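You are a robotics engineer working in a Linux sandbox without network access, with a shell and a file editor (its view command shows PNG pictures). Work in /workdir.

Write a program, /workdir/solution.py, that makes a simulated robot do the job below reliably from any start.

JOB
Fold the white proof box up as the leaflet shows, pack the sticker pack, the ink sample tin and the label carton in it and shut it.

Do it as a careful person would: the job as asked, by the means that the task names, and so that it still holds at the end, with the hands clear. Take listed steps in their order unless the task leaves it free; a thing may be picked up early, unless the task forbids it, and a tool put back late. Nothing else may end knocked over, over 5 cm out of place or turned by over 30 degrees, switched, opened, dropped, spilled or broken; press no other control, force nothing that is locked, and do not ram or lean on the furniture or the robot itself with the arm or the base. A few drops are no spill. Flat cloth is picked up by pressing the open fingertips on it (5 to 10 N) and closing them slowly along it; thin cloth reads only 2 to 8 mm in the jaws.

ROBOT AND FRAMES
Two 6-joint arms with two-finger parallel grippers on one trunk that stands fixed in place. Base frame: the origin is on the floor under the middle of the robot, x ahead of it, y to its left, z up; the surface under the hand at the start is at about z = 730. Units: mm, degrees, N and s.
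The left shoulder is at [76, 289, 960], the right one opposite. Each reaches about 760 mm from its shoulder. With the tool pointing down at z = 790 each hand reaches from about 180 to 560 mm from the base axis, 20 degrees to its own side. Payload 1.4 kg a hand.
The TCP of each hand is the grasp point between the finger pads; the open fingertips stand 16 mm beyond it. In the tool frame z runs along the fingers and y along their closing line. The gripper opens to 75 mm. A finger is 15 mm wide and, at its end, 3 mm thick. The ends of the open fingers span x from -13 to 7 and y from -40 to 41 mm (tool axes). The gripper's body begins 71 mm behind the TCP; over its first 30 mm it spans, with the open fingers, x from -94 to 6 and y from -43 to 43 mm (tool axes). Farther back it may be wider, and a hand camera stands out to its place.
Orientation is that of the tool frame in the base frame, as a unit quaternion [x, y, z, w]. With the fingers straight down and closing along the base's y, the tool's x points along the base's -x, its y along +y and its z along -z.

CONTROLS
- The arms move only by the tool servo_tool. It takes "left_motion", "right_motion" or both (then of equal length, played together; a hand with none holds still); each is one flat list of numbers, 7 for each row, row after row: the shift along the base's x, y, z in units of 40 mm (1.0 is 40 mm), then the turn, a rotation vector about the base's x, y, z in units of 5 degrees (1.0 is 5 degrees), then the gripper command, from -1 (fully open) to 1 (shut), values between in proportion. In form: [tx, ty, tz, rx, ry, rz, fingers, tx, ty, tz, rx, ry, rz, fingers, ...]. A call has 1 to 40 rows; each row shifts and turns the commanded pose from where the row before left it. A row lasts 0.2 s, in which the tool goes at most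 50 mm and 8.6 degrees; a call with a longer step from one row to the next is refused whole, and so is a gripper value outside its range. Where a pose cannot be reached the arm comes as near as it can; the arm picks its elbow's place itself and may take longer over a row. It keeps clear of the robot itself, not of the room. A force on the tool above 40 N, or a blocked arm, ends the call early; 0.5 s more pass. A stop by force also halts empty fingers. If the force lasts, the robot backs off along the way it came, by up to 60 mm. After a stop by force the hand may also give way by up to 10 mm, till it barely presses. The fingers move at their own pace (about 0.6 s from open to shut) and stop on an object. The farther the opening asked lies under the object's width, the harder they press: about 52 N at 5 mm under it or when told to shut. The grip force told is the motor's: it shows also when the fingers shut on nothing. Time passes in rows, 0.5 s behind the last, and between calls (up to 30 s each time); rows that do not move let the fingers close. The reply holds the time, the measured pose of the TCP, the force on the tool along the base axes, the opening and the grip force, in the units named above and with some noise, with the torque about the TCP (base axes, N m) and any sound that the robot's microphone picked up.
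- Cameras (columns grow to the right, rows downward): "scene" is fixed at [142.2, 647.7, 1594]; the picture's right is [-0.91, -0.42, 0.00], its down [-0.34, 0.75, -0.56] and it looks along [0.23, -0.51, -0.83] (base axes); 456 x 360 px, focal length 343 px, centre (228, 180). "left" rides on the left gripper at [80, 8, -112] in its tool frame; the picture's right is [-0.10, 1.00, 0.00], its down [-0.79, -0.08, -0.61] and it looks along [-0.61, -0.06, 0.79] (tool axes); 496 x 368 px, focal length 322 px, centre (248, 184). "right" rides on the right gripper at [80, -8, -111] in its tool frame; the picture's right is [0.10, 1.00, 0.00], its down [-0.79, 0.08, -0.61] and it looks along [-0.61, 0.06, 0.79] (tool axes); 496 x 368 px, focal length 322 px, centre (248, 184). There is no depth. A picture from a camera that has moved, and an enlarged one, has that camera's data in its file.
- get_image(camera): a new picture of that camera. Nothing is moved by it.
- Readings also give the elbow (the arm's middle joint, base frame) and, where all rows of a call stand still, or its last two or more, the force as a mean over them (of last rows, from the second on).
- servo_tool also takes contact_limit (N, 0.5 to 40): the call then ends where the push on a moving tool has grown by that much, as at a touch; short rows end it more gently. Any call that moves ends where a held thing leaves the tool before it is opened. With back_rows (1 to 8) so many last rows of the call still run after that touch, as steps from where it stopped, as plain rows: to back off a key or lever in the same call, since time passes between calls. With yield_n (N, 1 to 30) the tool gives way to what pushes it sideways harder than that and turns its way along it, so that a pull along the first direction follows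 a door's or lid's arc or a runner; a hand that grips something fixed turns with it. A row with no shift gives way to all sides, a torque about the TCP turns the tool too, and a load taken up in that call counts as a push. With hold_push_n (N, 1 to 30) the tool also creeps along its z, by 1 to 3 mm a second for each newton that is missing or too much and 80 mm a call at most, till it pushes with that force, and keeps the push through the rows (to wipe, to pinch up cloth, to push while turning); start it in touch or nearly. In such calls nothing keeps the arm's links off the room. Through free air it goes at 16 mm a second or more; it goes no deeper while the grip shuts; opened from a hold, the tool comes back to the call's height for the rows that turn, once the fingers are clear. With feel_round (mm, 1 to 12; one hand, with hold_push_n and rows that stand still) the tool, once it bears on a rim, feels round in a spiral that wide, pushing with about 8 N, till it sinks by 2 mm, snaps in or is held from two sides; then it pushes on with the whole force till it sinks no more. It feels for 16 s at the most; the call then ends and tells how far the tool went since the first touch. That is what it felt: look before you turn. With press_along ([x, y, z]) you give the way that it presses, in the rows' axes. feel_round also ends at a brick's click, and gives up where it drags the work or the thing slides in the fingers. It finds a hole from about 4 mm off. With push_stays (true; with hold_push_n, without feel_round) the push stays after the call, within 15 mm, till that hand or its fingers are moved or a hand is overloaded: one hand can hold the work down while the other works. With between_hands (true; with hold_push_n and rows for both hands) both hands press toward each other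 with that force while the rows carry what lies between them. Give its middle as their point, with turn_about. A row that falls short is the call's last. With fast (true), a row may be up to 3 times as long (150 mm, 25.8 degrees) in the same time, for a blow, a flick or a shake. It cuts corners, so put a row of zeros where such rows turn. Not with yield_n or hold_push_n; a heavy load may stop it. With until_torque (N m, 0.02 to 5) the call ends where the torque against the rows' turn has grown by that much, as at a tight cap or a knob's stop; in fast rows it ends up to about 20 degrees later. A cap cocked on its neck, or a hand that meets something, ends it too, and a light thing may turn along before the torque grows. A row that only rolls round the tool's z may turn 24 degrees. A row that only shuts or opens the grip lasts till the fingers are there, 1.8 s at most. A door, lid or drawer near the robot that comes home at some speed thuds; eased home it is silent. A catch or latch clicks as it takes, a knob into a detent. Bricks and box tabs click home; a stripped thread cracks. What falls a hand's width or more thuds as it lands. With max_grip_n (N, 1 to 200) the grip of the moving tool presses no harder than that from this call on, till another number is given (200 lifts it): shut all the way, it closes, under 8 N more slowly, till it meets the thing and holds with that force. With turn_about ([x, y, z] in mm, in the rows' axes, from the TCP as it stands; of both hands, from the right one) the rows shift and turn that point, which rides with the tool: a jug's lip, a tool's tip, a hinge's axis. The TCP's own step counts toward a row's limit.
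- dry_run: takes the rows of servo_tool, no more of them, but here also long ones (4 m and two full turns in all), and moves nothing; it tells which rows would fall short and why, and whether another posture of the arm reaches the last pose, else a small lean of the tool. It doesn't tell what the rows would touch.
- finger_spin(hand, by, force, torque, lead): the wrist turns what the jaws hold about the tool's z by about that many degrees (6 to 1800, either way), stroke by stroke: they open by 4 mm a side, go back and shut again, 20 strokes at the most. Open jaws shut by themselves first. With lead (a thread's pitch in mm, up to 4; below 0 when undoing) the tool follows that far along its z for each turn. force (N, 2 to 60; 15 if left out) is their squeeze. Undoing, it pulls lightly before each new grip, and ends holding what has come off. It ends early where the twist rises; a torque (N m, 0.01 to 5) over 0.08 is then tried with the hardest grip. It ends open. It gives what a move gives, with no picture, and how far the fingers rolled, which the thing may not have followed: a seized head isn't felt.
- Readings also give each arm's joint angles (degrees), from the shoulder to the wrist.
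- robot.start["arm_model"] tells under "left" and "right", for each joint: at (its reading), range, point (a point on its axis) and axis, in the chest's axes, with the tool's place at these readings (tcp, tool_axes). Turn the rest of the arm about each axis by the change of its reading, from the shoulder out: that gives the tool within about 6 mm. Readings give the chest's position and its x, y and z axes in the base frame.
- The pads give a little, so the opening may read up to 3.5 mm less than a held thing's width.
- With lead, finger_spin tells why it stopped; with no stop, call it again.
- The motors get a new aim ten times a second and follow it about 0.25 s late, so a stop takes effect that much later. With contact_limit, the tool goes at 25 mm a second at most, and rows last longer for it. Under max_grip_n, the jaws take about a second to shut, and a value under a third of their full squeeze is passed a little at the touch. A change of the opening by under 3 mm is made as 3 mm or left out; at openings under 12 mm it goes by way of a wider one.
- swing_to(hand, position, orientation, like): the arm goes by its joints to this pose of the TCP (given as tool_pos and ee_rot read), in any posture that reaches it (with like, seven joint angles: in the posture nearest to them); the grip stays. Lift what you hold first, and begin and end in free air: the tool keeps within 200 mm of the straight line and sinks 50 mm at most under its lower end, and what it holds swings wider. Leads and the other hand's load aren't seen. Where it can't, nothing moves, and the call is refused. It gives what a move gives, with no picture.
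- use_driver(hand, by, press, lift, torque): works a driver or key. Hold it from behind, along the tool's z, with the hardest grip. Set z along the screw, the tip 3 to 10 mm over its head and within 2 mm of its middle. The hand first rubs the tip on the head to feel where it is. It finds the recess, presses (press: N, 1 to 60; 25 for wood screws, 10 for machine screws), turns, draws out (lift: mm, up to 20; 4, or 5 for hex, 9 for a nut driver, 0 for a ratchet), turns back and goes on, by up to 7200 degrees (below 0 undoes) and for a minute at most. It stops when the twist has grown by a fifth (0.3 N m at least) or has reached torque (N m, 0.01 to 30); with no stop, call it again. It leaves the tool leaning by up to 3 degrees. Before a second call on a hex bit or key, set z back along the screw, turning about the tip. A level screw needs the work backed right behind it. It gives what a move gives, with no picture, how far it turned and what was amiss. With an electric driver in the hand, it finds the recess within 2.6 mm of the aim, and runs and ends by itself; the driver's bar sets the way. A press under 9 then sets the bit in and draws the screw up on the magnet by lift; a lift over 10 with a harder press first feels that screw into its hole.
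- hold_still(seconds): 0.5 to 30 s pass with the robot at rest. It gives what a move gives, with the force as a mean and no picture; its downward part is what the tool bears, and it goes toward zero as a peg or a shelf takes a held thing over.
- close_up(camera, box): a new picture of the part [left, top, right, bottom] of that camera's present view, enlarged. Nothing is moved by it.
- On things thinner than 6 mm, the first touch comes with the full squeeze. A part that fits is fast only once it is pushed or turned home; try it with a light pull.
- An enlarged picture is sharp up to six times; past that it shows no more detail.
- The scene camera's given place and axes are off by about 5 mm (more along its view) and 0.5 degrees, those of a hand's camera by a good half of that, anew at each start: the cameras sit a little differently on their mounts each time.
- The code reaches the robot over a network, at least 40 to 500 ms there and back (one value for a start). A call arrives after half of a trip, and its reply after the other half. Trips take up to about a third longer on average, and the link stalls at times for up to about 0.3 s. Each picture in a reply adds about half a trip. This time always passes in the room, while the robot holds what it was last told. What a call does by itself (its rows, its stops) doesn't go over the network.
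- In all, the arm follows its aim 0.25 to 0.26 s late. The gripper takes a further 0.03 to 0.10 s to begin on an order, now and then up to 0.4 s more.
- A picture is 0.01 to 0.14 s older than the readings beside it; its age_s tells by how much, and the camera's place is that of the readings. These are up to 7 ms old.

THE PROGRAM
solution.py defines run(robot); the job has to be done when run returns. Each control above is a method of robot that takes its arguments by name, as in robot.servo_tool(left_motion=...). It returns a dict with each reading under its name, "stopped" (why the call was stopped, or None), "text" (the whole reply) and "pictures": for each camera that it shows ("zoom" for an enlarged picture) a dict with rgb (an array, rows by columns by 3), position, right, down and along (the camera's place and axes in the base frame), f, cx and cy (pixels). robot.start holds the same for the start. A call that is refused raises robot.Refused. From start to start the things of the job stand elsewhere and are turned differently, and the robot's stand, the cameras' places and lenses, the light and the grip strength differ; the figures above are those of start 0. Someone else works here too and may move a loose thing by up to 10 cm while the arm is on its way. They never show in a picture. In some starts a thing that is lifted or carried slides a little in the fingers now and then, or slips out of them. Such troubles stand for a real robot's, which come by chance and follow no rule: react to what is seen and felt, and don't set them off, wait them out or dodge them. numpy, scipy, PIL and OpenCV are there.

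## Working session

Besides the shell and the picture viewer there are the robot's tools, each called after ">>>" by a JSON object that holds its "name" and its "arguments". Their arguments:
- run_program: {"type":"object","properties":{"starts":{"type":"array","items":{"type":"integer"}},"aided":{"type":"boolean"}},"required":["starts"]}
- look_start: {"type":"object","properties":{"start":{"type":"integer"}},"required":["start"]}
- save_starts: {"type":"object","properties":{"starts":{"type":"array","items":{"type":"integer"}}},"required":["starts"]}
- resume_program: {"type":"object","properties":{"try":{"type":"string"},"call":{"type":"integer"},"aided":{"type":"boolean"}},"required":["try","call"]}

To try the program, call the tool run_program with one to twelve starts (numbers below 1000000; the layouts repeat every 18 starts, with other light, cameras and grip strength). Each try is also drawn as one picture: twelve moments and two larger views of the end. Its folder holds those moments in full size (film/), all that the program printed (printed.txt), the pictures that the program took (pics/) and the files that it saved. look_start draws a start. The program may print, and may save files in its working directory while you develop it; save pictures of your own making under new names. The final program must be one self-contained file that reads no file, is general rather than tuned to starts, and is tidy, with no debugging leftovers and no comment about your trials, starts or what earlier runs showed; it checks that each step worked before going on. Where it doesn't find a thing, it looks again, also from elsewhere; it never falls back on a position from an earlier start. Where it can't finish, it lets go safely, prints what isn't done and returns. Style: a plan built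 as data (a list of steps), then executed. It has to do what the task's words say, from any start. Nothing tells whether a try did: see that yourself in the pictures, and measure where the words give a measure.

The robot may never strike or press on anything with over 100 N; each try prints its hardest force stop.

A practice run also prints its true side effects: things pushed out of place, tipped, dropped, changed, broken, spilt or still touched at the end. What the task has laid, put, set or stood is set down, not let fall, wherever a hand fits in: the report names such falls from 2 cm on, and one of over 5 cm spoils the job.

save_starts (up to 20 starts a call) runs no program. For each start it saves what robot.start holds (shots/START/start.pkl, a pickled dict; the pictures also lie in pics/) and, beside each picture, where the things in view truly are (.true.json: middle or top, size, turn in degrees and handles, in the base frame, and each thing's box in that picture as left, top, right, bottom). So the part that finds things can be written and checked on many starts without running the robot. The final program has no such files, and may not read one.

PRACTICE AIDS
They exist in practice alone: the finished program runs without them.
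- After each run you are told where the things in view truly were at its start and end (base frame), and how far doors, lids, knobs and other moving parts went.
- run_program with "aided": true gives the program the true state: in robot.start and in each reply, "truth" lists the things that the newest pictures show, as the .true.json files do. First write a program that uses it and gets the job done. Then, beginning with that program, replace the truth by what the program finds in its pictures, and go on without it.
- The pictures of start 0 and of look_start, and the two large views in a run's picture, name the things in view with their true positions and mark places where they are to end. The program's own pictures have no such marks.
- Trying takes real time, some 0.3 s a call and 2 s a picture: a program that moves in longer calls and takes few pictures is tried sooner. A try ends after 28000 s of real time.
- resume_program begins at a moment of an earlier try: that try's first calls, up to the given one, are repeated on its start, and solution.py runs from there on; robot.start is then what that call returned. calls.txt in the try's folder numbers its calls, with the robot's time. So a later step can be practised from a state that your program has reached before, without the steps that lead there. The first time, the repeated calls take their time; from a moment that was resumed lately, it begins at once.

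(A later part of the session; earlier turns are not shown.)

```bash
cd /workdir; ls; ls dev; wc -l dev/*.py; cat solution.py
```

```text
dev
pics
runs
shots
solution.py
start0
__pycache__
an.py
base.py
cal.pkl
cal2.pkl
calfit.py
calrun.py
core.py
devjob.py
kin.py
mock.py
old
ops.py
rig.py
show.py
tail.sh
vis.py
   30 dev/an.py
   36 dev/base.py
   23 dev/calfit.py
   28 dev/calrun.py
  303 dev/core.py
   69 dev/devjob.py
   31 dev/kin.py
   34 dev/mock.py
  275 dev/ops.py
   93 dev/rig.py
   11 dev/show.py
   80 dev/vis.py
 1013 total
import sys
sys.path.insert(0,'/workdir/dev')
from devjob import *
def run(robot): drive(J,robot,13,go,('042_start13',11))
def go(j):
    L,R=j.arms['left'],j.arms['right']
    j.fold([L],'left side',(-40,-20,0,20,40)); j.mark()
    j.fold([L],'right side',(-40,-20,0,20,40)); j.mark()
    j.fold([L],'inner wall',(-15,0,15),strokes=1); j.mark()
    j.park(L)
    j.hold(R,(0,-110),(0,-20))
    j.roll_ear(L,'left back ear'); j.roll_ear(L,'right back ear'); j.let_go(R); j.mark()
    j.hold(R,(50,-128),(10,-20)); j.roll_ear(L,'left front ear'); j.let_go(R); j.park(L)
    j.hold(R,(-50,-128),(-10,-20)); j.roll_ear(L,'right front ear'); j.let_go(R); j.look(note='scene'); j.mark()
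```

```bash
cd /workdir; cat dev/core.py
```

```text
import numpy as np
from scipy.spatial.transform import Rotation as Rot

X, Y, Z = np.eye(3)
TABLE = 730.0


class Trouble(Exception):
    """A step cannot be done as planned."""


def vec(*a):
    return np.array(a, float)


def unit(v):
    return v / np.linalg.norm(v)


def turn(axis, deg):
    t = np.radians(deg)
    x, y, z = axis
    k = np.array([[0, -z, y], [z, 0, -x], [-y, x, 0]])
    return np.eye(3) + np.sin(t) * k + (1 - np.cos(t)) * k @ k


def rotvec(R):
    return np.degrees(Rot.from_matrix(R).as_rotvec())


def from_rotvec(v):
    n = np.linalg.norm(v)
    return turn(v / n, n) if n > 1e-9 else np.eye(3)


def wrap(deg):
    return (deg + 180) % 360 - 180


class Frame:
    """A place and axes; maps local points to the frame's parent."""

    def __init__(self, p=(0, 0, 0), R=np.eye(3)):
        self.p, self.R = np.array(p, float), R

    def __call__(self, pts):
        return np.asarray(pts, float) @ self.R.T + self.p

    def __mul__(self, other):
        return Frame(self(other.p), self.R @ other.R)

    def inv(self):
        return Frame(-self.R.T @ self.p, self.R.T)


def planar(x, y, yaw, z=TABLE):
    return Frame((x, y, z), turn(Z, yaw))


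def about(point, axis, deg):
    R = turn(axis, deg)
    return Frame(point - R @ point, R)


# ---------------------------------------------------------------- arms

JOINTS = [0, 1, 3, 4, 5, 6]
STIFFNESS = vec(80, 80, 80, 10, 10, 10)          # N m per radian
FRICTION = vec(.15, .6, .4, .5, .2, .1)          # degrees by which a moving joint trails
SAG = vec(-.15, -.27, -.89, -1.1, .14, 0) / 50   # unread bending per degree of posture
SAG_ZERO = vec(40, 20, 95, 55, 90, 0)
MOST_LEAD = 100                                  # mm by which the aim may lie beyond the tool without a stop
STRETCHED = vec(0, 0, 90, 0, 90, 0)


class Chain:
    """Forward and inverse kinematics of one arm as its motors read it."""

    def __init__(self, start, hand):
        m = start['arm_model'][hand]
        chest = vec(0, 0, 960)
        self.at = np.array(m['at'])[JOINTS]
        self.range = np.array(m['range'])[JOINTS]
        self.points = np.array(m['point'])[JOINTS] + chest
        self.axes = np.array([unit(np.array(a)) for a in np.array(m['axis'])[JOINTS]])
        self.tool = Frame(m['tcp'] + chest, Rot.from_matrix(np.array(m['tool_axes']).T).as_matrix())
        self.tool, self.points, self.axes = self.links(STRETCHED)
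        self.at, self.axes = STRETCHED, np.round(self.axes)
        self.wrist = self.tool.inv()(vec(self.points[4, 0], *self.points[5, 1:]))

    def links(self, q):
        """The tool's frame, and each joint's point and axis."""
        F, points, axes = Frame(), [], []
        for p, a, d in zip(self.points, self.axes, q - self.at):
            points.append(F(p))
            axes.append(F.R @ a)
            F = F * about(p, a, d)
        return F * self.tool, np.array(points), np.array(axes)

    def solve(self, T):
        """Joint angles for a tool frame, and how many degrees they keep from their limits."""
        P, A = self.points, self.axes
        w = T(self.wrist) - P[0]
        az = np.arctan2(w[1], w[0])
        M = turn(Z, -np.degrees(az)) @ T.R @ self.tool.R.T
        pitch, side, roll = np.arctan2(-M[2, 0], M[0, 0]), np.arcsin(np.clip(M[1, 0], -1, 1)), np.arctan2(-M[1, 2], M[1, 1])
        plane = (P[:, 0] - P[0, 0]) + 1j * (P[:, 2] - P[0, 2])
        upper, fore = plane[2] - plane[1], plane[3] - plane[2]
        d = np.hypot(w[0], w[1]) + 1j * w[2] - (P[4, 0] - P[3, 0]) * np.exp(-1j * pitch) - plane[1]
        c = (abs(d) ** 2 + abs(upper) ** 2 - abs(fore) ** 2) / (2 * abs(d) * abs(upper))
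        elbow = abs(upper) * np.exp(1j * (np.angle(d) + np.arccos(np.clip(c, -1, 1))))
        q2, q23 = -np.angle(elbow / upper), -np.angle((d - elbow) / fore)
        q = STRETCHED + wrap(np.degrees([az * A[0, 2], q2, q23 - q2, pitch - q23, side * A[4, 2], roll * A[5, 0]]))
        stretch = (abs(upper) + abs(fore) - abs(d) - 4) / 2
        return q, min((q - self.range[:, 0]).min(), (self.range[:, 1] - q).min(), stretch)


class Way:
    """One leg of a motion: where the tool goes, its opening, and the forces it is to put on things there."""

    def __init__(self, tool=None, width=None, push=(), twist=(0, 0, 0), rows=None, speed=25, by_joints=False):
        self.twist = 1000 * np.array(twist, float)
        self.tool, self.width, self.push, self.rows, self.speed, self.by_joints = tool, width, push, rows, speed, by_joints


class Arm:
    """One arm: its true pose from the readings, and rows that make up for its soft, sticky joints."""

    def __init__(self, start, hand):
        self.hand, self.chain = hand, Chain(start, hand)
        self.error = np.zeros(9)        # joint offsets and shift of the arm's foot, learnt from pictures
        self.bias, self.friction, self.slide = np.zeros(6), FRICTION.copy(), np.zeros(6)
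        self.read(start)
        self.width = self.opening
        self.resync()

    def read(self, reply):
        h = self.hand
        self.q = np.array(reply[h + '_joint angles'])[JOINTS]
        self.told = Frame(reply[h + '_tool_pos'], Rot.from_quat(reply[h + '_ee_rot']).as_matrix())
        self.opening, self.force = reply[h + '_gripper_width'], np.array(reply[h + '_contact_force'])
        self.torque, self.squeeze = np.array(reply[h + '_wrist_torque']), reply[h + '_gripper_force']

    def resync(self):
        """After a stop the robot's aim is where the tool stands."""
        self.command, self.goal, self.wrench = self.told, self.q.copy(), np.zeros(6)
        self.slide, self.extra = np.zeros(6), np.zeros(6)

    def true(self, q=None, error=None):
        q, e = self.q if q is None else q, self.error if error is None else error
        T = self.chain.links(q + e[:6] + SAG * (q - SAG_ZERO))[0]
        return Frame(T.p + e[6:], T.R)

    def radius(self, point):
        return np.linalg.norm((point - self.chain.points[0])[:2])

    def solve(self, T):
        q, _ = self.chain.solve(Frame(T.p - self.error[6:], T.R))
        q = (q - self.error[:6] + SAG * SAG_ZERO) / (1 + SAG)
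        return q, min(_, (q - self.chain.range[:, 0]).min(), (self.chain.range[:, 1] - q).min())

    def rows(self, ways):
        out = []
        for way in ways:
            q0, T0, w0 = self.goal, self.true(self.goal), self.wrench
            T1 = T0 if way.tool is None else way.tool
            q1, w1 = self.solve(T1)[0], np.r_[0, 0, 0, way.twist]
            for at, force in way.push:
                w1 += np.r_[force, np.cross(T1.R @ at, force)]
            swing = rotvec(T1.R @ T0.R.T)
            n = way.rows or int(np.ceil(max(1, np.linalg.norm(T1.p - T0.p) / way.speed, np.linalg.norm(swing) / min(7.5, way.speed / 4),
                                            np.linalg.norm((w1 - w0)[:3]) / 4)))
            if way.width is not None:
                self.width = way.width
            for f in np.arange(1, n + 1) / n:
                q, margin = (q0 + f * (q1 - q0), 9) if way.by_joints else self.solve(
                    Frame(T0.p + f * (T1.p - T0.p), from_rotvec(f * swing) @ T0.R))
                if margin < -2:
                    raise Trouble(f'the {self.hand} hand does not reach')
                out += self.step(q, w0 + f * (w1 - w0))
        return out

    def step(self, q, wrench):
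        T, P, A = self.chain.links(q)
        load = np.degrees((np.cross(A, T.p - P) @ wrench[:3] + A @ wrench[3:]) / 1000 / STIFFNESS)
        load *= min(1, MOST_LEAD / (1e-9 + np.linalg.norm(np.radians(load) @ np.cross(A, T.p - P))))
        pressing = (np.abs(load) > 1) & (np.abs(q - self.goal) < .6)
        self.slide = np.where(pressing, np.sign(load), np.clip(self.slide + (q - self.goal) / .15, -1, 1))
        self.goal, self.wrench = q, wrench
        T = self.chain.links(np.clip(q + self.bias + self.extra + self.friction * self.slide + load, *(self.chain.range + (.5, -.5)).T))[0]
        shift, swing = T.p - self.command.p, rotvec(T.R @ self.command.R.T)
        n = int(np.ceil(max(1, np.linalg.norm(shift) / 49, np.linalg.norm(swing) / 8.4)))
        self.command = T
        return [[*shift / 40 / n, *swing / 5 / n, float(np.clip(1 - self.width / 37.5, -1, 1))]] * n

    def insist(self, gain=.8):
        """Under a load that is not known well: aim farther by what the joints still miss."""
        most = np.degrees(vec(5, 9, 7, 3, 3, 2) / STIFFNESS)
        self.extra = np.clip(self.extra + gain * (self.goal - self.q), -most, most)

    def learn(self):
        """After a free move: take the joints' miss into their bias and friction, and go on from where they are."""
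        miss = np.clip(self.q - self.goal, -2, 2)
        moving = np.abs(self.slide) > .9
        self.bias -= .7 * miss * moving
        self.friction = np.clip(self.friction - .15 * miss * self.slide * moving, .3 * FRICTION, 3 * FRICTION)
        self.goal = self.q.copy()


def tip(side=0, width=0):
    """The end of a finger (side 1 or -1), or the point between both, in the tool frame."""
    return vec(-3, side * width / 2, 16)


def placed(R, at, point=tip()):
    """The tool frame with axes R that has its given point at a place."""
    return Frame(at - R @ point, R)


# ---------------------------------------------------------------- the box

MID = 1.5
HINGES = {  # panel: parent, point of the crease in the flat blank, way out from it, length
    'left side': (None, (-91.5, 0), (-1, 0), 48.6),
    'right side': (None, (91.5, 0), (1, 0), 48.6),
    'left front ear': ('left side', (-116, -83.2), (0, -1), 58.5),
    'right front ear': ('right side', (116, -83.2), (0, -1), 58.5),
    'left back ear': ('left side', (-116, 83.2), (0, 1), 56.8),
    'right back ear': ('right side', (116, 83.2), (0, 1), 56.8),
    'front wall': (None, (0, -86.6), (0, -1), 50.1),
    'wall top': ('front wall', (0, -136.7), (0, -1), 6.7),
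    'inner wall': ('wall top', (0, -143.4), (0, -1), 46),
    'back wall': (None, (0, 86.5), (0, 1), 49.9),
    'lid': ('back wall', (0, 136.4), (0, 1), 163.1),
    'lid flap': ('lid', (0, 299.5), (0, 1), 40.7),
    'left lid wing': ('lid', (-86.8, 232), (-1, 0), 41.2),
    'right lid wing': ('lid', (86.8, 232), (1, 0), 41.2),
}
HALVES = {  # the right half of each panel's outline in the flat blank, or the whole of a right panel
    None: [(91.5, -86.6), (91.5, 86.5)],
    'side': [(91.5, -83.3), (140.1, -83.3), (140.1, 83.3), (91.5, 83.3)],
    'front ear': [(93.4, -83.2), (93.4, -141.7), (127.8, -141.7), (138.6, -121), (138.6, -83.2)],
    'back ear': [(138.6, 83.2), (138.6, 120), (128.3, 140), (93.4, 140), (93.4, 83.2)],
    'front wall': [(91.4, -136.7), (91.4, -86.6)],
    'wall top': [(87.6, -143.4), (88, -136.7)],
    'inner wall': [(32.3, -189.4), (34, -192.6), (65, -192.6), (66.7, -189.4), (85, -189.4), (87.6, -143.4)],
    'back wall': [(91, 86.5), (91, 136.4)],
    'lid': [(86.8, 136.4), (86.8, 299.5)],
    'lid flap': [(82, 299.5), (69.3, 340.2)],
    'lid wing': [(86.8, 142), (95, 144.7), (103, 150.4), (113, 162), (121, 173.5), (128, 188), (128, 275.7), (86.8, 291.3)],
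}


def outline(name):
    """A panel's corners, counter-clockwise."""
    if name in HALVES:
        half = np.array(HALVES[name])
        return np.r_[half, half[::-1] * (-1, 1)]
    side, kind = name.split(' ', 1)
    return np.array(HALVES[kind]) if side == 'right' else np.array(HALVES[kind])[::-1] * (-1, 1)


def along_edges(corners, step):
    return np.concatenate([np.linspace(a, b, 1 + int(np.linalg.norm(b - a) / step), endpoint=False)
                           for a, b in zip(corners, np.roll(corners, -1, 0))])


RIMS = {name: np.insert(along_edges(outline(name), 12), 2, MID, axis=1) for name in HINGES}


class Box:
    """Where the blank lies and how far each crease is folded."""

    def __init__(self, x=0, y=0, yaw=0):
        self.pose = vec(x, y, yaw)
        self.angle = dict.fromkeys(HINGES, 0.0)

    def frame(self):
        return planar(*self.pose)

    def panel(self, name):
        """Maps the flat blank's points of a panel to where they are."""
        if name is None:
            return self.frame()
        parent, at, out, _ = HINGES[name]
        return self.panel(parent) * about(vec(*at, MID), np.cross(vec(*out, 0), Z), self.angle[name])

    def crease(self, name):
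        """On the parent's underside: x out over the crease, y along it, z to the inner face."""
        parent, at, out, _ = HINGES[name]
        out = vec(*out, 0)
        return self.panel(parent) * Frame((*at, 0), np.array([out, np.cross(Z, out), Z]).T)

    def bent(self, angles):
        """The same box with some creases folded otherwise."""
        other = Box(*self.pose)
        other.angle = {**self.angle, **angles}
        return other

    def raised(self, but=()):
        """Points on the rims of the panels that stand up."""
        points = np.concatenate([self.panel(name)(RIMS[name]) for name in HINGES if name not in but])
        return points[points[:, 2] > TABLE + 8]
```

```bash
cd /workdir; cat dev/ops.py
```

```text
from core import *
from itertools import product

OPEN = 75
HULL = np.array([(-44, 0, -90, 62), (-44, 0, -135, 52), (-44, 0, -175, 48), (80, 0, -112, 34), (30, 0, -110, 30), (-20, 0, -40, 34)], float)
BLOCKS = np.array([[(-94, -43, -101), (6, 43, -71)], [(-80, -38, -200), (-8, 38, -101)], [(0, -12, -125), (70, 12, -100)], [(62, -24, -140), (106, 24, -98)]], float)
CORNERS = np.array([c for low, high in BLOCKS for c in product(*zip(low, high))])
PARK = {'left': (250, 520, 900), 'right': (250, -480, 900)}


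def fingers(tilt=0, lean=0, flip=1):
    """Tool axes in a crease's frame: fingers down, closing across the crease, leaned along it, then tilted inward."""
    return turn(Y, -tilt) @ turn(X, lean) @ np.array([flip * Y, flip * X, -Z]).T


def spheres(arm, q):
    T, P, _ = arm.chain.links(q)
    links = [(*(P[i] + f * (P[i + 1] - P[i])), 42) for i in (1, 2) for f in np.linspace(.2, 1, 5)]
    return np.r_[np.c_[T(HULL[:, :3]), HULL[:, 3]], links]


def trunk_gap(S):
    d = np.maximum(np.abs(S[:, :3] - (46, 0, 857)) - (116, 432, 18), 0)
    return (np.linalg.norm(d, axis=1) - S[:, 3]).min()


def room(T, points):
    """How far the hand's body and camera keep from the table and from these points."""
    local = T.inv()(points)[:, None]
    outside = np.linalg.norm(np.maximum(np.maximum(BLOCKS[:, 0] - local, local - BLOCKS[:, 1]), 0), axis=2)
    return min(outside.min(initial=99), T(CORNERS)[:, 2].min() - TABLE)


def lowest(T):
    return T(np.r_[CORNERS, [tip(1, OPEN), tip(-1, OPEN)]])[:, 2].min() - TABLE


def gap(A, B):
    return (np.linalg.norm(A[:, None, :3] - B[:, :3], axis=2) - A[:, None, 3] - B[:, 3]).min()


class Job:
    def other(self, arm):
        return self.arms['left' if arm.hand == 'right' else 'right']

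    def play(self, *parts, free=False, **options):
        """Runs (arm, ways) pairs together; returns the last reply."""
        rows = {arm.hand: arm.rows(ways) for arm, ways in parts}
        n = max(map(len, rows.values()))
        rows = {h: r + [[0] * 6 + r[-1][6:]] * (n - len(r)) for h, r in rows.items()}
        for i in range(0, n, 40):
            reply = self.robot.servo_tool(**{h + '_motion': [float(x) for row in r[i:i + 40] for x in row] for h, r in rows.items()}, **options)
            self.read(reply)
            if reply['stopped'] or 'out of reach' in reply['text']:
                for arm, _ in parts:
                    arm.resync()
                return reply
        if free:
            for arm, _ in parts:
                arm.learn()
        return reply

    def read(self, reply):
        self.heard(reply)
        for arm in self.arms.values():
            arm.read(reply)

    def move(self, arm, *ways, **options):
        return self.play((arm, ways), **options)

    def wait(self, seconds):
        self.read(self.robot.hold_still(seconds=seconds))

    def settle(self, arm, T, tolerance=.8, tries=3):
        for _ in range(tries):
            if np.linalg.norm(arm.true()(tip()) - T(tip())) < tolerance:
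                break
            self.move(arm, Way(T, rows=2), free=True)

    def over(self, arm, T, height):
        """Two raised tool frames, above where the hand is and above T, between which it passes at that height."""
        ends = arm.true(), T
        for extra in range(0, 121, 15):
            up = []
            for F in ends:
                rise = max(0, height + extra - lowest(F))
                up.append(next((U for f in (1, .75, .5) for U in [Frame(F.p + f * rise * Z, F.R)] if arm.solve(U)[1] > 0), F))
            q0, q1 = (arm.solve(U)[0] for U in up)
            between = [arm.true(q0 + f * (q1 - q0)) for f in np.linspace(0, 1, 8)[1:-1]]
            if min(map(lowest, between)) > height - 8:
                break
        return up[0], *between, up[1]

    def travel(self, arm, T, width=None, height=68, tolerance=.8):
        """Up, over and down to a tool frame."""
        first, *_, last = self.over(arm, T, height)
        self.move(arm, Way(first, speed=30), Way(last, width, speed=36, by_joints=True), Way(T), free=True)
        self.settle(arm, T, tolerance)

    def park(self, arm):
        self.travel(arm, Frame(PARK[arm.hand], np.diag([-1., 1, -1])), tolerance=20)

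    def ease(self, arm, poses, points):
        """How comfortably an arm takes these tool frames: degrees from joint limits, or millimetres from things."""
        worst, beside = 12, spheres(self.other(arm), self.other(arm).q)
        for T in poses:
            q, margin = arm.solve(T)
            worst = min(worst, margin)
            if worst < -3:
                return worst - 20
            S = spheres(arm, q)
            worst = min(worst, room(T, points) - 3, trunk_gap(S) / 2, gap(S, beside) / 2)
        return worst

    def passes(self, arm, poses):
        """Asks the robot whether it would go over to these tool frames and through them."""
        rows, last = [], arm.command
        for T in [*self.over(arm, poses[0], 68), *poses]:
            T = arm.chain.links(arm.solve(T)[0])[0]
            rows += [*(T.p - last.p) / 40, *rotvec(T.R @ last.R.T) / 5, 0]
            last = T
        text = self.robot.dry_run(**{arm.hand + '_motion': [float(x) for x in rows]})['text']
        self.note('dry', text[:150])
        return 'would fall short' not in text

    def choose(self, options, poses, cost, but=()):
        """The option (arm first) whose tool frames are taken most comfortably."""
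        points = np.r_[self.box.raised(but), self.things()]
        rated = [(e - cost(*o), e, o) for o in options for e in [self.ease(o[0], poses(*o), points)]]
        for _, e, o in sorted((r for r in rated if r[1] > .5), key=lambda r: -r[0])[:12]:
            if self.passes(o[0], poses(*o)):
                self.note('choose', round(e, 1), o[0].hand, o[1:])
                return o
        raise Trouble('out of reach')

    def slide_box(self, arm, pose, at=(0, 0)):
        """Presses on the blank with the open fingertips and slides it to a place."""
        old, new = self.box.frame(), planar(*pose)

        def grips(arm, yaw, lean):
            return [F * placed(turn(Z, yaw) @ fingers(0, lean), vec(*at, 3 + 5 * abs(np.sin(np.radians(lean))))) for F in (old, new)]
        T0, T1 = grips(*self.choose(product([arm], range(0, 360, 30), (-30, -15, 0, 15, 30)), grips, lambda a, y, l: .2 * abs(l)))
        down = [(tip(), -14 * Z)]
        drag = [(tip(), -14 * Z + 6 * (T1.p - T0.p) / (10 + np.linalg.norm(T1.p - T0.p)))]
        self.travel(arm, Frame(T0.p + 20 * Z, T0.R), OPEN, tolerance=3)
        self.move(arm, Way(T0, speed=10), Way(T0, push=down), Way(T0, push=drag), Way(T1, push=drag, speed=12), Way(T1, push=drag, rows=3))
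        self.st(arm, new, 'slid')
        T = arm.true()
        self.move(arm, Way(T, push=down, rows=2), Way(T, rows=1), Way(Frame(T.p + 45 * Z, T.R)))
        self.look(arm.hand, note='slid')

    def fold(self, arms, name, places, length=None, strokes=None, press=22, seconds=15, leans=range(-20, 21, 10)):
        """Ratchets a panel up: one finger presses on its crease, the other pinches its edge, and the hand tips over.
        Once the panel stands steep enough the jaws close on its faces and bend it far enough to stay up."""
        C, length = self.box.crease(name), length or HINGES[name][3]
        width = length + 16

        def pose(along, lean, flip, tilt, z, w, s=0):
            return C * placed(fingers(tilt, lean, flip), vec(s, along, z + 5 * abs(np.sin(np.radians(lean)))), tip(-flip, w))
        arm, *o, top = self.choose(product(arms, places, leans, (1, -1), (50, 46, 42, 38)),
                                   lambda a, c, l, f, top: [pose(c, l, f, *p) for p in ((-3, 30, width, -9), (-3, 3, width), (top, 3, length), (top, 3, 3), (0, 60, 30))],
                                   lambda a, c, l, f, top: .25 * abs(l) + .02 * abs(c) + .03 * a.radius(C((0, c, 0))) - 1.1 * top)
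        over = top
        flip = o[2]

        def way(tilt, w, ask, s=0, edge=0., down=None, **k):
            """The inner finger presses at the crease; the outer one presses down too, or lifts."""
            down = down or press
            return Way(pose(*o, tilt, 2, w, s), ask, [(tip(-flip, w), -(down + max(edge, 0)) * Z - down / 8 * C.R[:, 0]), (tip(flip, w), edge * Z)], **k)
        level, inside, held = -np.degrees(3 / width), 7, 0
        self.travel(arm, pose(*o, level, 18 + length * np.sin(np.radians(self.box.angle[name])), width, -8), width, tolerance=2)
        self.move(arm, Way(pose(*o, level, 3, width, -8), speed=10), way(level, width, width, -8, -4))
        for stroke in range(7):
            pinch = way(level, length + inside, length - 14, -inside, -4, rows=3)
            if self.move(arm, pinch, pinch, max_grip_n=14)['stopped']:
                press -= 2
                continue
            w = arm.opening
            self.st(arm, C, f'pinch', tip(-flip, w))
            if w < length - 10:
                self.move(arm, *[way(level, v, v - 3, down=19, rows=1) for v in np.arange(w, 0, -5)], way(level, 3, 0, down=19, rows=2), max_grip_n=24)
                self.st(arm, C, f'shut', tip(-flip, arm.opening))
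                stiff = .04 if 'side' in name else .005
                self.move(arm, *[way(t, 3, 0, down=5 + 5.5 * stiff * t, twist=-(.3 + stiff * t) * C.R[:, 1], rows=3) for t in np.linspace(0, top, 6)], max_grip_n=36)
                self.st(arm, C, f'rolled {np.degrees(np.arcsin(arm.true().R[:, 2] @ C.R[:, 0])):.0f}')
                self.wait(seconds)
                self.st(arm, C, 'waited')
                self.look(arm.hand, note='top')
                self.move(arm, way(-4, 3, 0, down=3, speed=30), Way(pose(*o, -4, 5, 3)), Way(pose(*o, -4, 8, 3), 26, rows=3), Way(pose(*o, -2, 66, 3, 4)))
                break
            inside = max(0, w - length)
            self.move(arm, *[way(t, w - inside * f, length - 14, inside * (f - 1), 2 + .05 * t, rows=2) for t, f in ((3, 1), (9, .9), (18, .8), (27, .5), (top / 2 + 13.5, .2), (top, 0))])
            held += arm.squeeze > 3
            self.st(arm, C, f'top', tip(-flip, arm.opening))
            if arm.squeeze > 3:
                self.wait(5)
            self.look(arm.hand, note='top')
            inside = 0 if arm.squeeze > 3 else 7
            self.move(arm, way(top, length + 6, length + 6, down=12, rows=2), way(level, width - 6, width - 6 + inside, -inside, down=12, speed=22), max_grip_n=40)
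            if held == strokes:
                self.move(arm, Way(pose(*o, 0, 5, width), width), Way(pose(*o, 0, 60, width)))
                break
        self.look(arm.hand, note='done')

    def hold(self, arm, at, away, force=16):
        """Presses the blank down with the open fingertips, the hand leaning away from the work."""
        B = self.box.frame()

        def pose(arm, yaw, lean, z=2):
            return B * placed(turn(Z, yaw) @ fingers(0, lean), vec(*at, z + 5 * abs(np.sin(np.radians(lean)))))

        def cost(arm, yaw, lean):
            T = B.inv() * pose(arm, yaw, lean)
            return -.25 * (T(CORNERS)[:, :2] @ unit(vec(*away))).min()
        o = self.choose(product([arm], range(0, 360, 15), range(-40, 41, 10)), lambda *o: [pose(*o, 70), pose(*o)], cost)
        self.travel(arm, pose(*o, 15), 60, tolerance=3)
        self.move(arm, Way(pose(*o, 3), speed=10), Way(pose(*o), push=[(tip(), -force * Z)]))

    def let_go(self, arm):
        T = arm.true(arm.goal)
        self.move(arm, Way(T, rows=2), Way(Frame(T.p + 60 * Z, T.R)))

    def roll_ear(self, arm, name, top=143, seconds=15):
        """Takes an upright ear by its faces and turns it round its crease."""
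        side, at, out, _ = HINGES[name]
        s, start = np.sign(at[0]), self.box.angle[name]

        def pose(arm, flip, lean, wall, angle, up=0):
            R = np.array([np.cross(flip * Z, -s * X), flip * Z, -s * X]).T @ turn(Y, lean)
            return self.box.bent({side: wall, name: angle}).panel(name) * placed(R, vec(s * (116 + up), at[1] + 36 * out[1], MID))
        o = self.choose(product([arm], (1, -1), range(-20, 21, 10), (78, 83, 87)),
                        lambda *o: [pose(*o, start, 50), *[pose(*o, a) for a in np.linspace(start, top, 4)], pose(*o, 80, 50)],
                        lambda a, f, l, w: .2 * abs(l) + .3 * abs(w - 83))
        self.travel(arm, pose(*o, start, 36), 30, tolerance=2)
        self.move(arm, Way(pose(*o, start), speed=15), free=True)
        self.move(arm, Way(None, 0, rows=4), max_grip_n=24)
        self.st(arm, self.box.frame(), 'ear')
        self.move(arm, *[Way(pose(*o, a), rows=1) for a in np.linspace(start, top, 21)[1:]])
        self.wait(seconds)
        self.st(arm, self.box.frame(), 'ear top')
        self.look(arm.hand, note='top')
        self.move(arm, *[Way(pose(*o, a), rows=1) for a in np.linspace(top, 78, 10)[1:]], Way(None, 24, rows=3), Way(pose(*o, 78, 50)))
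        self.look(arm.hand, note='done')

    def roll_front(self, arm, holder):
        """Lifts the front wall with one finger, then folds the inner wall over the ears and squeezes its tabs home."""
        C = self.box.crease('front wall')
        edge = C.inv()(self.box.panel('inner wall')((0, -189.4, 0)))[0]

        def pose(lean, flip, s, z, w, tilt):
            return C * placed(fingers(tilt, lean, flip), vec(s, 0, z + 5 * abs(np.sin(np.radians(lean)))), tip(-flip, w))

        def astride(inner, outer):
            d = vec(2, outer) - inner
            return (*inner, np.linalg.norm(d), np.degrees(np.arctan2(d[1], d[0])))
        arc = [(r * np.cos(np.radians(a)), r * np.sin(np.radians(a)), w, t) for a, r, w, t in
               ((3, edge - 8, 0, -30), (15, edge - 10, 0, -34), (30, 86, 0, -38), (45, 82, 0, -42), (60, 80, 0, -45), (75, 78, 20, -45), (90, 76, 35, -45))]
        over = [astride(*p) for p in (((-28, 72), 40), ((-33.5, 63), 38), ((-35.5, 54), 35), ((-32.5, 41), 29), ((-27, 31), 24), ((-18, 24), 22), ((-8.5, 21), 21))]
        first = (edge + 14, 4, 0, -30)
        o = self.choose(product([arm], range(-30, 31, 10), (1, -1)), lambda a, *o: [pose(*o, *p) for p in (first, arc[4], over[0], over[3])] , lambda a, l, f: .3 * abs(l))[1:]
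        self.note('end', arm.solve(pose(*o, *over[-1]))[1])
        self.travel(arm, pose(*o, *first), 0, tolerance=1.5)
        for p in arc + over:
            if p is over[5]:
                self.let_go(holder)
            self.move(arm, Way(pose(*o, *p), p[2], speed=10), max_grip_n=200)
            arm.insist()
            self.move(arm, Way(None, rows=1))
            self.st(arm, C, f'{p[0]:.0f} {p[1]:.0f} w{p[2]:.0f}', tip(-o[1], arm.opening))
            self.look(arm.hand)
        arm.extra *= 0
        self.move(arm, Way(None, 0, rows=4), max_grip_n=30)
        self.st(arm, C, 'squeezed'); self.look(arm.hand)
        self.move(arm, Way(None, 30, rows=3), Way(pose(*o, -18, 75, 30, 0)))
        self.look(arm.hand); self.look()
```

```bash
cd /workdir; cat dev/devjob.py; cat dev/mock.py; cat dev/tail.sh; cat dev/show.py
```

```text
"""development scaffolding: logging, truth, checkpoints"""
import os,pickle,traceback,copy
from core import *
from an import boxpose
np.set_printoptions(precision=1,suppress=True,linewidth=200)
LOG=open('log.txt','w')
def log(*a): print(*a,file=LOG,flush=True)
SHORT={'left side':'LS','right side':'RS','front wall':'FW','wall top':'WT','inner wall':'IW','back wall':'BW','lid':'LID','lid flap':'FL','left lid wing':'LW','right lid wing':'RW','left front ear':'LFE','right front ear':'RFE','left back ear':'LBE','right back ear':'RBE'}
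CAL={k:np.array(v[:9]) for k,v in pickle.load(open('/workdir/dev/cal2.pkl','rb')).items()}
class Counted:
    def __init__(s,r): s.r=r; s.n=0; s.start=r.start; s.Refused=getattr(r,'Refused',Exception)
    def __getattr__(s,k):
        f=getattr(s.r,k)
        def g(**a): s.n+=1; return f(**a)
        return g
class Aided:
    def setup(s,robot,start,resume=None):
        s.robot=Counted(robot); s.rec=[]; s.truth={}
        if resume:
            d=pickle.load(open(f'/workdir/runs/{resume[0]}/state_{resume[1]}.pkl','rb')); s.__dict__.update(d); s.robot.n=resume[1]
            for a in s.arms.values(): a.__dict__.setdefault('extra',np.zeros(6))
            return
        st=robot.start
        s.arms={h:Arm(st,h) for h in('left','right')}
        for h,a in s.arms.items(): a.error=CAL[start,h].copy()
        s.box=Box(); s.scene={k:np.array(v) for k,v in st['pictures']['scene'].items()}; s.take(st['truth'])
    def take(s,truth):
        th={t['name']:t for t in truth}; s.truth.update(th)
        if 'white proof box' in th:
            o,yaw=boxpose(truth); s.box.pose=vec(o[0],o[1],yaw); s.z=th['white proof box']['centre'][2]
        for k in HINGES:
            if 'white proof box '+k in th: s.box.angle[k]=th['white proof box '+k]['now']
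        return th
    def look(s,c='scene',at=(0,0,20),size=380,note=''):
        if c=='scene':
            from an import proj
            p=s.scene; P=s.box.frame()(at); q=proj(p,P); k=size/2*p['f']/np.linalg.norm(P-p['position'])
            r=s.robot.close_up(camera='scene',box=[int(max(0,q[0]-k*1.27)),int(max(0,q[1]-k)),int(min(456,q[0]+k*1.27)),int(min(360,q[1]+k))])
        else: r=s.robot.get_image(camera=c)
        th=s.take(r['truth'])
        s.rec.append(dict(cam=c,pic=list(r['pictures'].values())[0],q={h:a.q.copy() for h,a in s.arms.items()},w={h:a.opening for h,a in s.arms.items()},truth=r['truth'],box=copy.deepcopy(s.box)))
        b=th.get('white proof box',{})
        log(f'  pic{len(s.rec)-1} {note}',s.box.pose,'z',getattr(s,'z',0),'tilt',b.get('tilt'),' '.join(f"{v}={s.box.angle[k]:.0f}{'' if 'white proof box '+k in th else '?'}" for k,v in SHORT.items() if abs(s.box.angle[k])>.5))
    def mark(s,note=''):
        pickle.dump({k:v for k,v in s.__dict__.items() if k not in('robot','rec')},open(f'state_{s.robot.n}.pkl','wb')); log('== call',s.robot.n,note)
    def st(s,arm,F,note='',pt=None):
        T=F.inv()*arm.true()
        log('   ',note,T(tip() if pt is None else pt),'w',arm.opening,'sq',arm.squeeze,'F',F.R.T@arm.force,'M',np.round(F.R.T@arm.torque*100))
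    def heard(s,reply):
        ex=[l[:160] for l in reply['text'].split('\n') if l and not l.startswith(('time','left_','right_','chest','left joints allow','right joints allow','stops so'))]
        if ex or reply['stopped']: log('  !!',s.robot.n,*ex)
def drive(cls,robot,start,fn,resume=None):
    j=cls(); j.setup(robot,start,resume)
    try: fn(j)
    except Exception: log(traceback.format_exc()[-700:])
    finally: pickle.dump(j.rec,open('rec.pkl','wb'))
from ops import *
import ops
class J(Aided,Job):
    def note(s,*a): log('  ',*a)
    def things(s):
        out=[np.zeros((0,3))]
        for k,(a,b,h) in {'sticker pack':(40,25,759),'ink sample tin':(22,22,767),'label carton':(38,23,765),'proofs board':(70,140,745)}.items():
            t=s.truth.get(k)
            if t: out.append(planar(*t['centre'][:2],t['yaw'],h)(np.insert(along_edges(np.array([(a,b),(-a,b),(-a,-b),(a,-b)],float),15),2,0,axis=1)))
        return np.concatenate(out)
def tips(j,arm,note=''):
    r=j.robot.close_up(camera=arm.hand,box=[130,90,370,230]); j.take(r['truth']); j.rec.append(dict(cam='zoom',pic=list(r['pictures'].values())[0])); log('  zoom',len(j.rec)-1,note)
J.tips=tips
import sys,os,pickle,json,runpy; sys.path.insert(0,'/workdir/dev')
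from core import *
s=int(sys.argv[1]); st=pickle.load(open(f'/workdir/shots/{s}/start.pkl','rb'))
th={}
for c in ['scene','left','right']:
    for t in json.load(open(f'/workdir/shots/{s}/pics/000_{c}.true.json'))['things']: th[t['name']]=t
st['truth']=list(th.values())
os.chdir('/tmp')
import devjob
JOB=[]
_s=devjob.Aided.setup
def setup(j,*a):
    _s(j,*a); r=j.robot.r; r.c={h:x.command for h,x in j.arms.items()}; r.w={h:x.opening for h,x in j.arms.items()}; r.arms=j.arms; r.j=j
devjob.Aided.setup=setup
class M:
    start=st
    def __init__(s): s.K={h:Chain(st,h) for h in('left','right')}
    def servo_tool(s,**k):
        out=dict(stopped=None,text='',time=0)
        for h in s.K:
            for r in np.reshape(k.get(h+'_motion',[]),(-1,7)):
                assert np.linalg.norm(r[:3])*40<=50 and np.linalg.norm(r[3:6])*5<=8.6,r
                T=s.c[h]; s.c[h]=Frame(T.p+r[:3]*40,from_rotvec(r[3:6]*5)@T.R); s.w[h]=37.5*(1-r[6])
            q=s.arms[h].goal; T=s.K[h].links(q)[0]
            out.update({h+'_tool_pos':T.p,h+'_ee_rot':Rot.from_matrix(T.R).as_quat(),h+'_joint angles':np.insert(q,2,0),h+'_contact_force':[0,0,0],h+'_gripper_width':max(s.w[h],60 if 'max_grip_n' in k and k['max_grip_n']<25 else s.w[h]),h+'_wrist_torque':[0,0,0],h+'_gripper_force':0})
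        return out
    def get_image(s,camera):
        if hasattr(s,"j") and s.j.box.pose[1]<100: s.j.box.pose=vec(385,220,-5)
        if hasattr(s,"j") and s.j.robot.n>25: s.j.box.angle.update({"left side":80,"right side":80})
        return dict(pictures={camera:st['pictures'][camera]},truth=[])
    def dry_run(s,**k): return dict(text='',stopped=None)
    def hold_still(s,seconds): return s.servo_tool()
    def close_up(s,camera,box): return s.get_image(camera)
runpy.run_path('/workdir/solution.py')['run'](M()); print(''.join(l for l in open('/tmp/log.txt') if not l.startswith(('    ','  pic')) or 'File' in l)[-2500:])
cd /workdir; R=$(ls -dt runs/* | head -1); echo $R; cut -c1-${W:-200} $R/log.txt | tail -n ${N:-200}; tail -n 5 $R/printed.txt | cut -c1-300; python3 dev/show.py $R $1
import sys; sys.path.insert(0,'/workdir/dev')
from an import *
import os
run=sorted(glob.glob('/workdir/runs/*'),key=os.path.getmtime)[-1] if len(sys.argv)<2 or sys.argv[1]=='-' else sys.argv[1]
rec=pickle.load(open(run+'/rec.pkl','rb'))
idx=eval(sys.argv[2]) if len(sys.argv)>2 else range(len(rec))
ims=[]
for i in idx:
    im=rec[i]['pic']['rgb'].copy(); cv2.putText(im,str(i),(4,24),0,.9,(255,255,0),2); ims.append(im)
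n=len(ims); cols=3 if n<=6 else 4 if n<=16 else 5
sheet(ims,cols,scale=min(1,(1300 if n>6 else 1490)/(496*cols)))
```

>>> {"name": "resume_program", "arguments": {"try": "042_start13", "call": 11, "aided": true}}

```text
start 13: the program ran to its end; ended at 347 s after 121 calls; force stops 1, the hardest at 40 N; side effects: none; picture: runs/044_start13/film.png
truly, at the start (base frame, mm): white proof box middle [362.0, 59.0, 731.0], turned -11.0 degrees; sticker pack middle [306.0, -268.0, 749.0], turned -82.0 degrees; white proof box inside top [362.0, 61.0, 733.0], turned -11.0 degrees; ink sample tin middle [394.0, -265.0, 753.0], turned -85.0 degrees; label carton middle [483.0, -249.0, 752.0], turned -89.0 degrees; white proof box left side middle [247.0, 81.0, 731.0], turned to 0.0 degrees (shut 90.0, open 0.0); proofs board middle [398.0, -260.0, 737.0], turned -85.0 degrees; white proof box left front ear middle [226.0, -29.0, 731.0], turned to -0.0 degrees (shut 90.0, open 0.0); white proof box front wall middle [340.0, -51.0, 731.0], turned to -0.0 degrees (shut 90.0, open 0.0); white proof box inner wall middle [330.0, -106.0, 731.0], turned to -0.0 degrees (shut 90.0, open 0.0); white proof box wall top middle [335.0, -79.0, 731.0], turned to -0.0 degrees (shut 90.0, open 0.0); white proof box left back ear middle [269.0, 190.0, 731.0], turned to 0.0 degrees (shut 90.0, open 0.0); white proof box back wall middle [383.0, 169.0, 731.0], turned to -0.0 degrees (shut 90.0, open 0.0); white proof box right side middle [476.0, 37.0, 731.0], turned to 0.0 degrees (shut 90.0, open 0.0); white proof box right front ear middle [455.0, -74.0, 731.0], turned to -0.0 degrees (shut 90.0, open 0.0); white proof box right back ear middle [497.0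, 146.0, 731.0], turned to 0.0 degrees (shut 90.0, open 0.0)
truly, at the end (base frame, mm): white proof box middle [386.0, 194.0, 732.0], turned -8.0 degrees; sticker pack middle [306.0, -268.0, 749.0], turned -82.0 degrees; white proof box inside top [387.0, 195.0, 733.0], turned -8.0 degrees; ink sample tin middle [394.0, -265.0, 753.0], turned -85.0 degrees; label carton middle [483.0, -249.0, 752.0], turned -89.0 degrees; white proof box right front ear middle [440.0, 98.0, 760.0], turned to 80.9 degrees (shut 90.0, open 0.0); white proof box left front ear middle [306.0, 117.0, 763.0], turned to 83.8 degrees (shut 90.0, open 0.0); white proof box inner wall middle [364.0, 28.0, 737.0], turned to 13.9 degrees (shut 90.0, open 0.0); white proof box wall top middle [368.0, 55.0, 732.0], turned to 0.0 degrees (shut 90.0, open 0.0); white proof box front wall middle [371.0, 83.0, 732.0], turned to -0.0 degrees (shut 90.0, open 0.0); white proof box right side middle [480.0, 181.0, 756.0], turned to 82.1 degrees (shut 90.0, open 0.0); white proof box left side middle [289.0, 207.0, 756.0], turned to 75.4 degrees (shut 90.0, open 0.0); white proof box right back ear middle [465.0, 272.0, 760.0], turned to 81.0 degrees (shut 90.0, open 0.0); white proof box left back ear middle [328.0, 289.0, 763.0], turned to 83.6 degrees (shut 90.0, open 0.0); white proof box back wall middle [401.0, 305.0, 731.0], turned to 0.0 degrees (shut 90.0, open 0.0); box leaflet middle [733.0, 126.0, 863.0], turned -105.0 degrees
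truly, parts that move: white proof box left side turns from 90 (shut) to 0 (open) degrees: 0 at the start, 0 to 130.9 on the way, 75.4 at the end; white proof box left front ear turns from 90 (shut) to 0 (open) degrees: -0 at the start, -0.3 to 140.6 on the way, 83.8 at the end; white proof box front wall turns from 90 (shut) to 0 (open) degrees: -0 at the start, -5.5 to 0.3 on the way, -0 at the end; white proof box inner wall turns from 90 (shut) to 0 (open) degrees: -0 at the start, -0 to 50.7 on the way, 13.9 at the end; white proof box wall top turns from 90 (shut) to 0 (open) degrees: -0 at the start, -3.1 to 8.3 on the way, 0 at the end; white proof box left back ear turns from 90 (shut) to 0 (open) degrees: 0 at the start, 0 to 141.9 on the way, 83.6 at the end; white proof box back wall turns from 90 (shut) to 0 (open) degrees: -0 at the start, -0.4 to 1.2 on the way, 0 at the end; white proof box right side turns from 90 (shut) to 0 (open) degrees: 0 at the start, 0 to 137.5 on the way, 82.1 at the end
```

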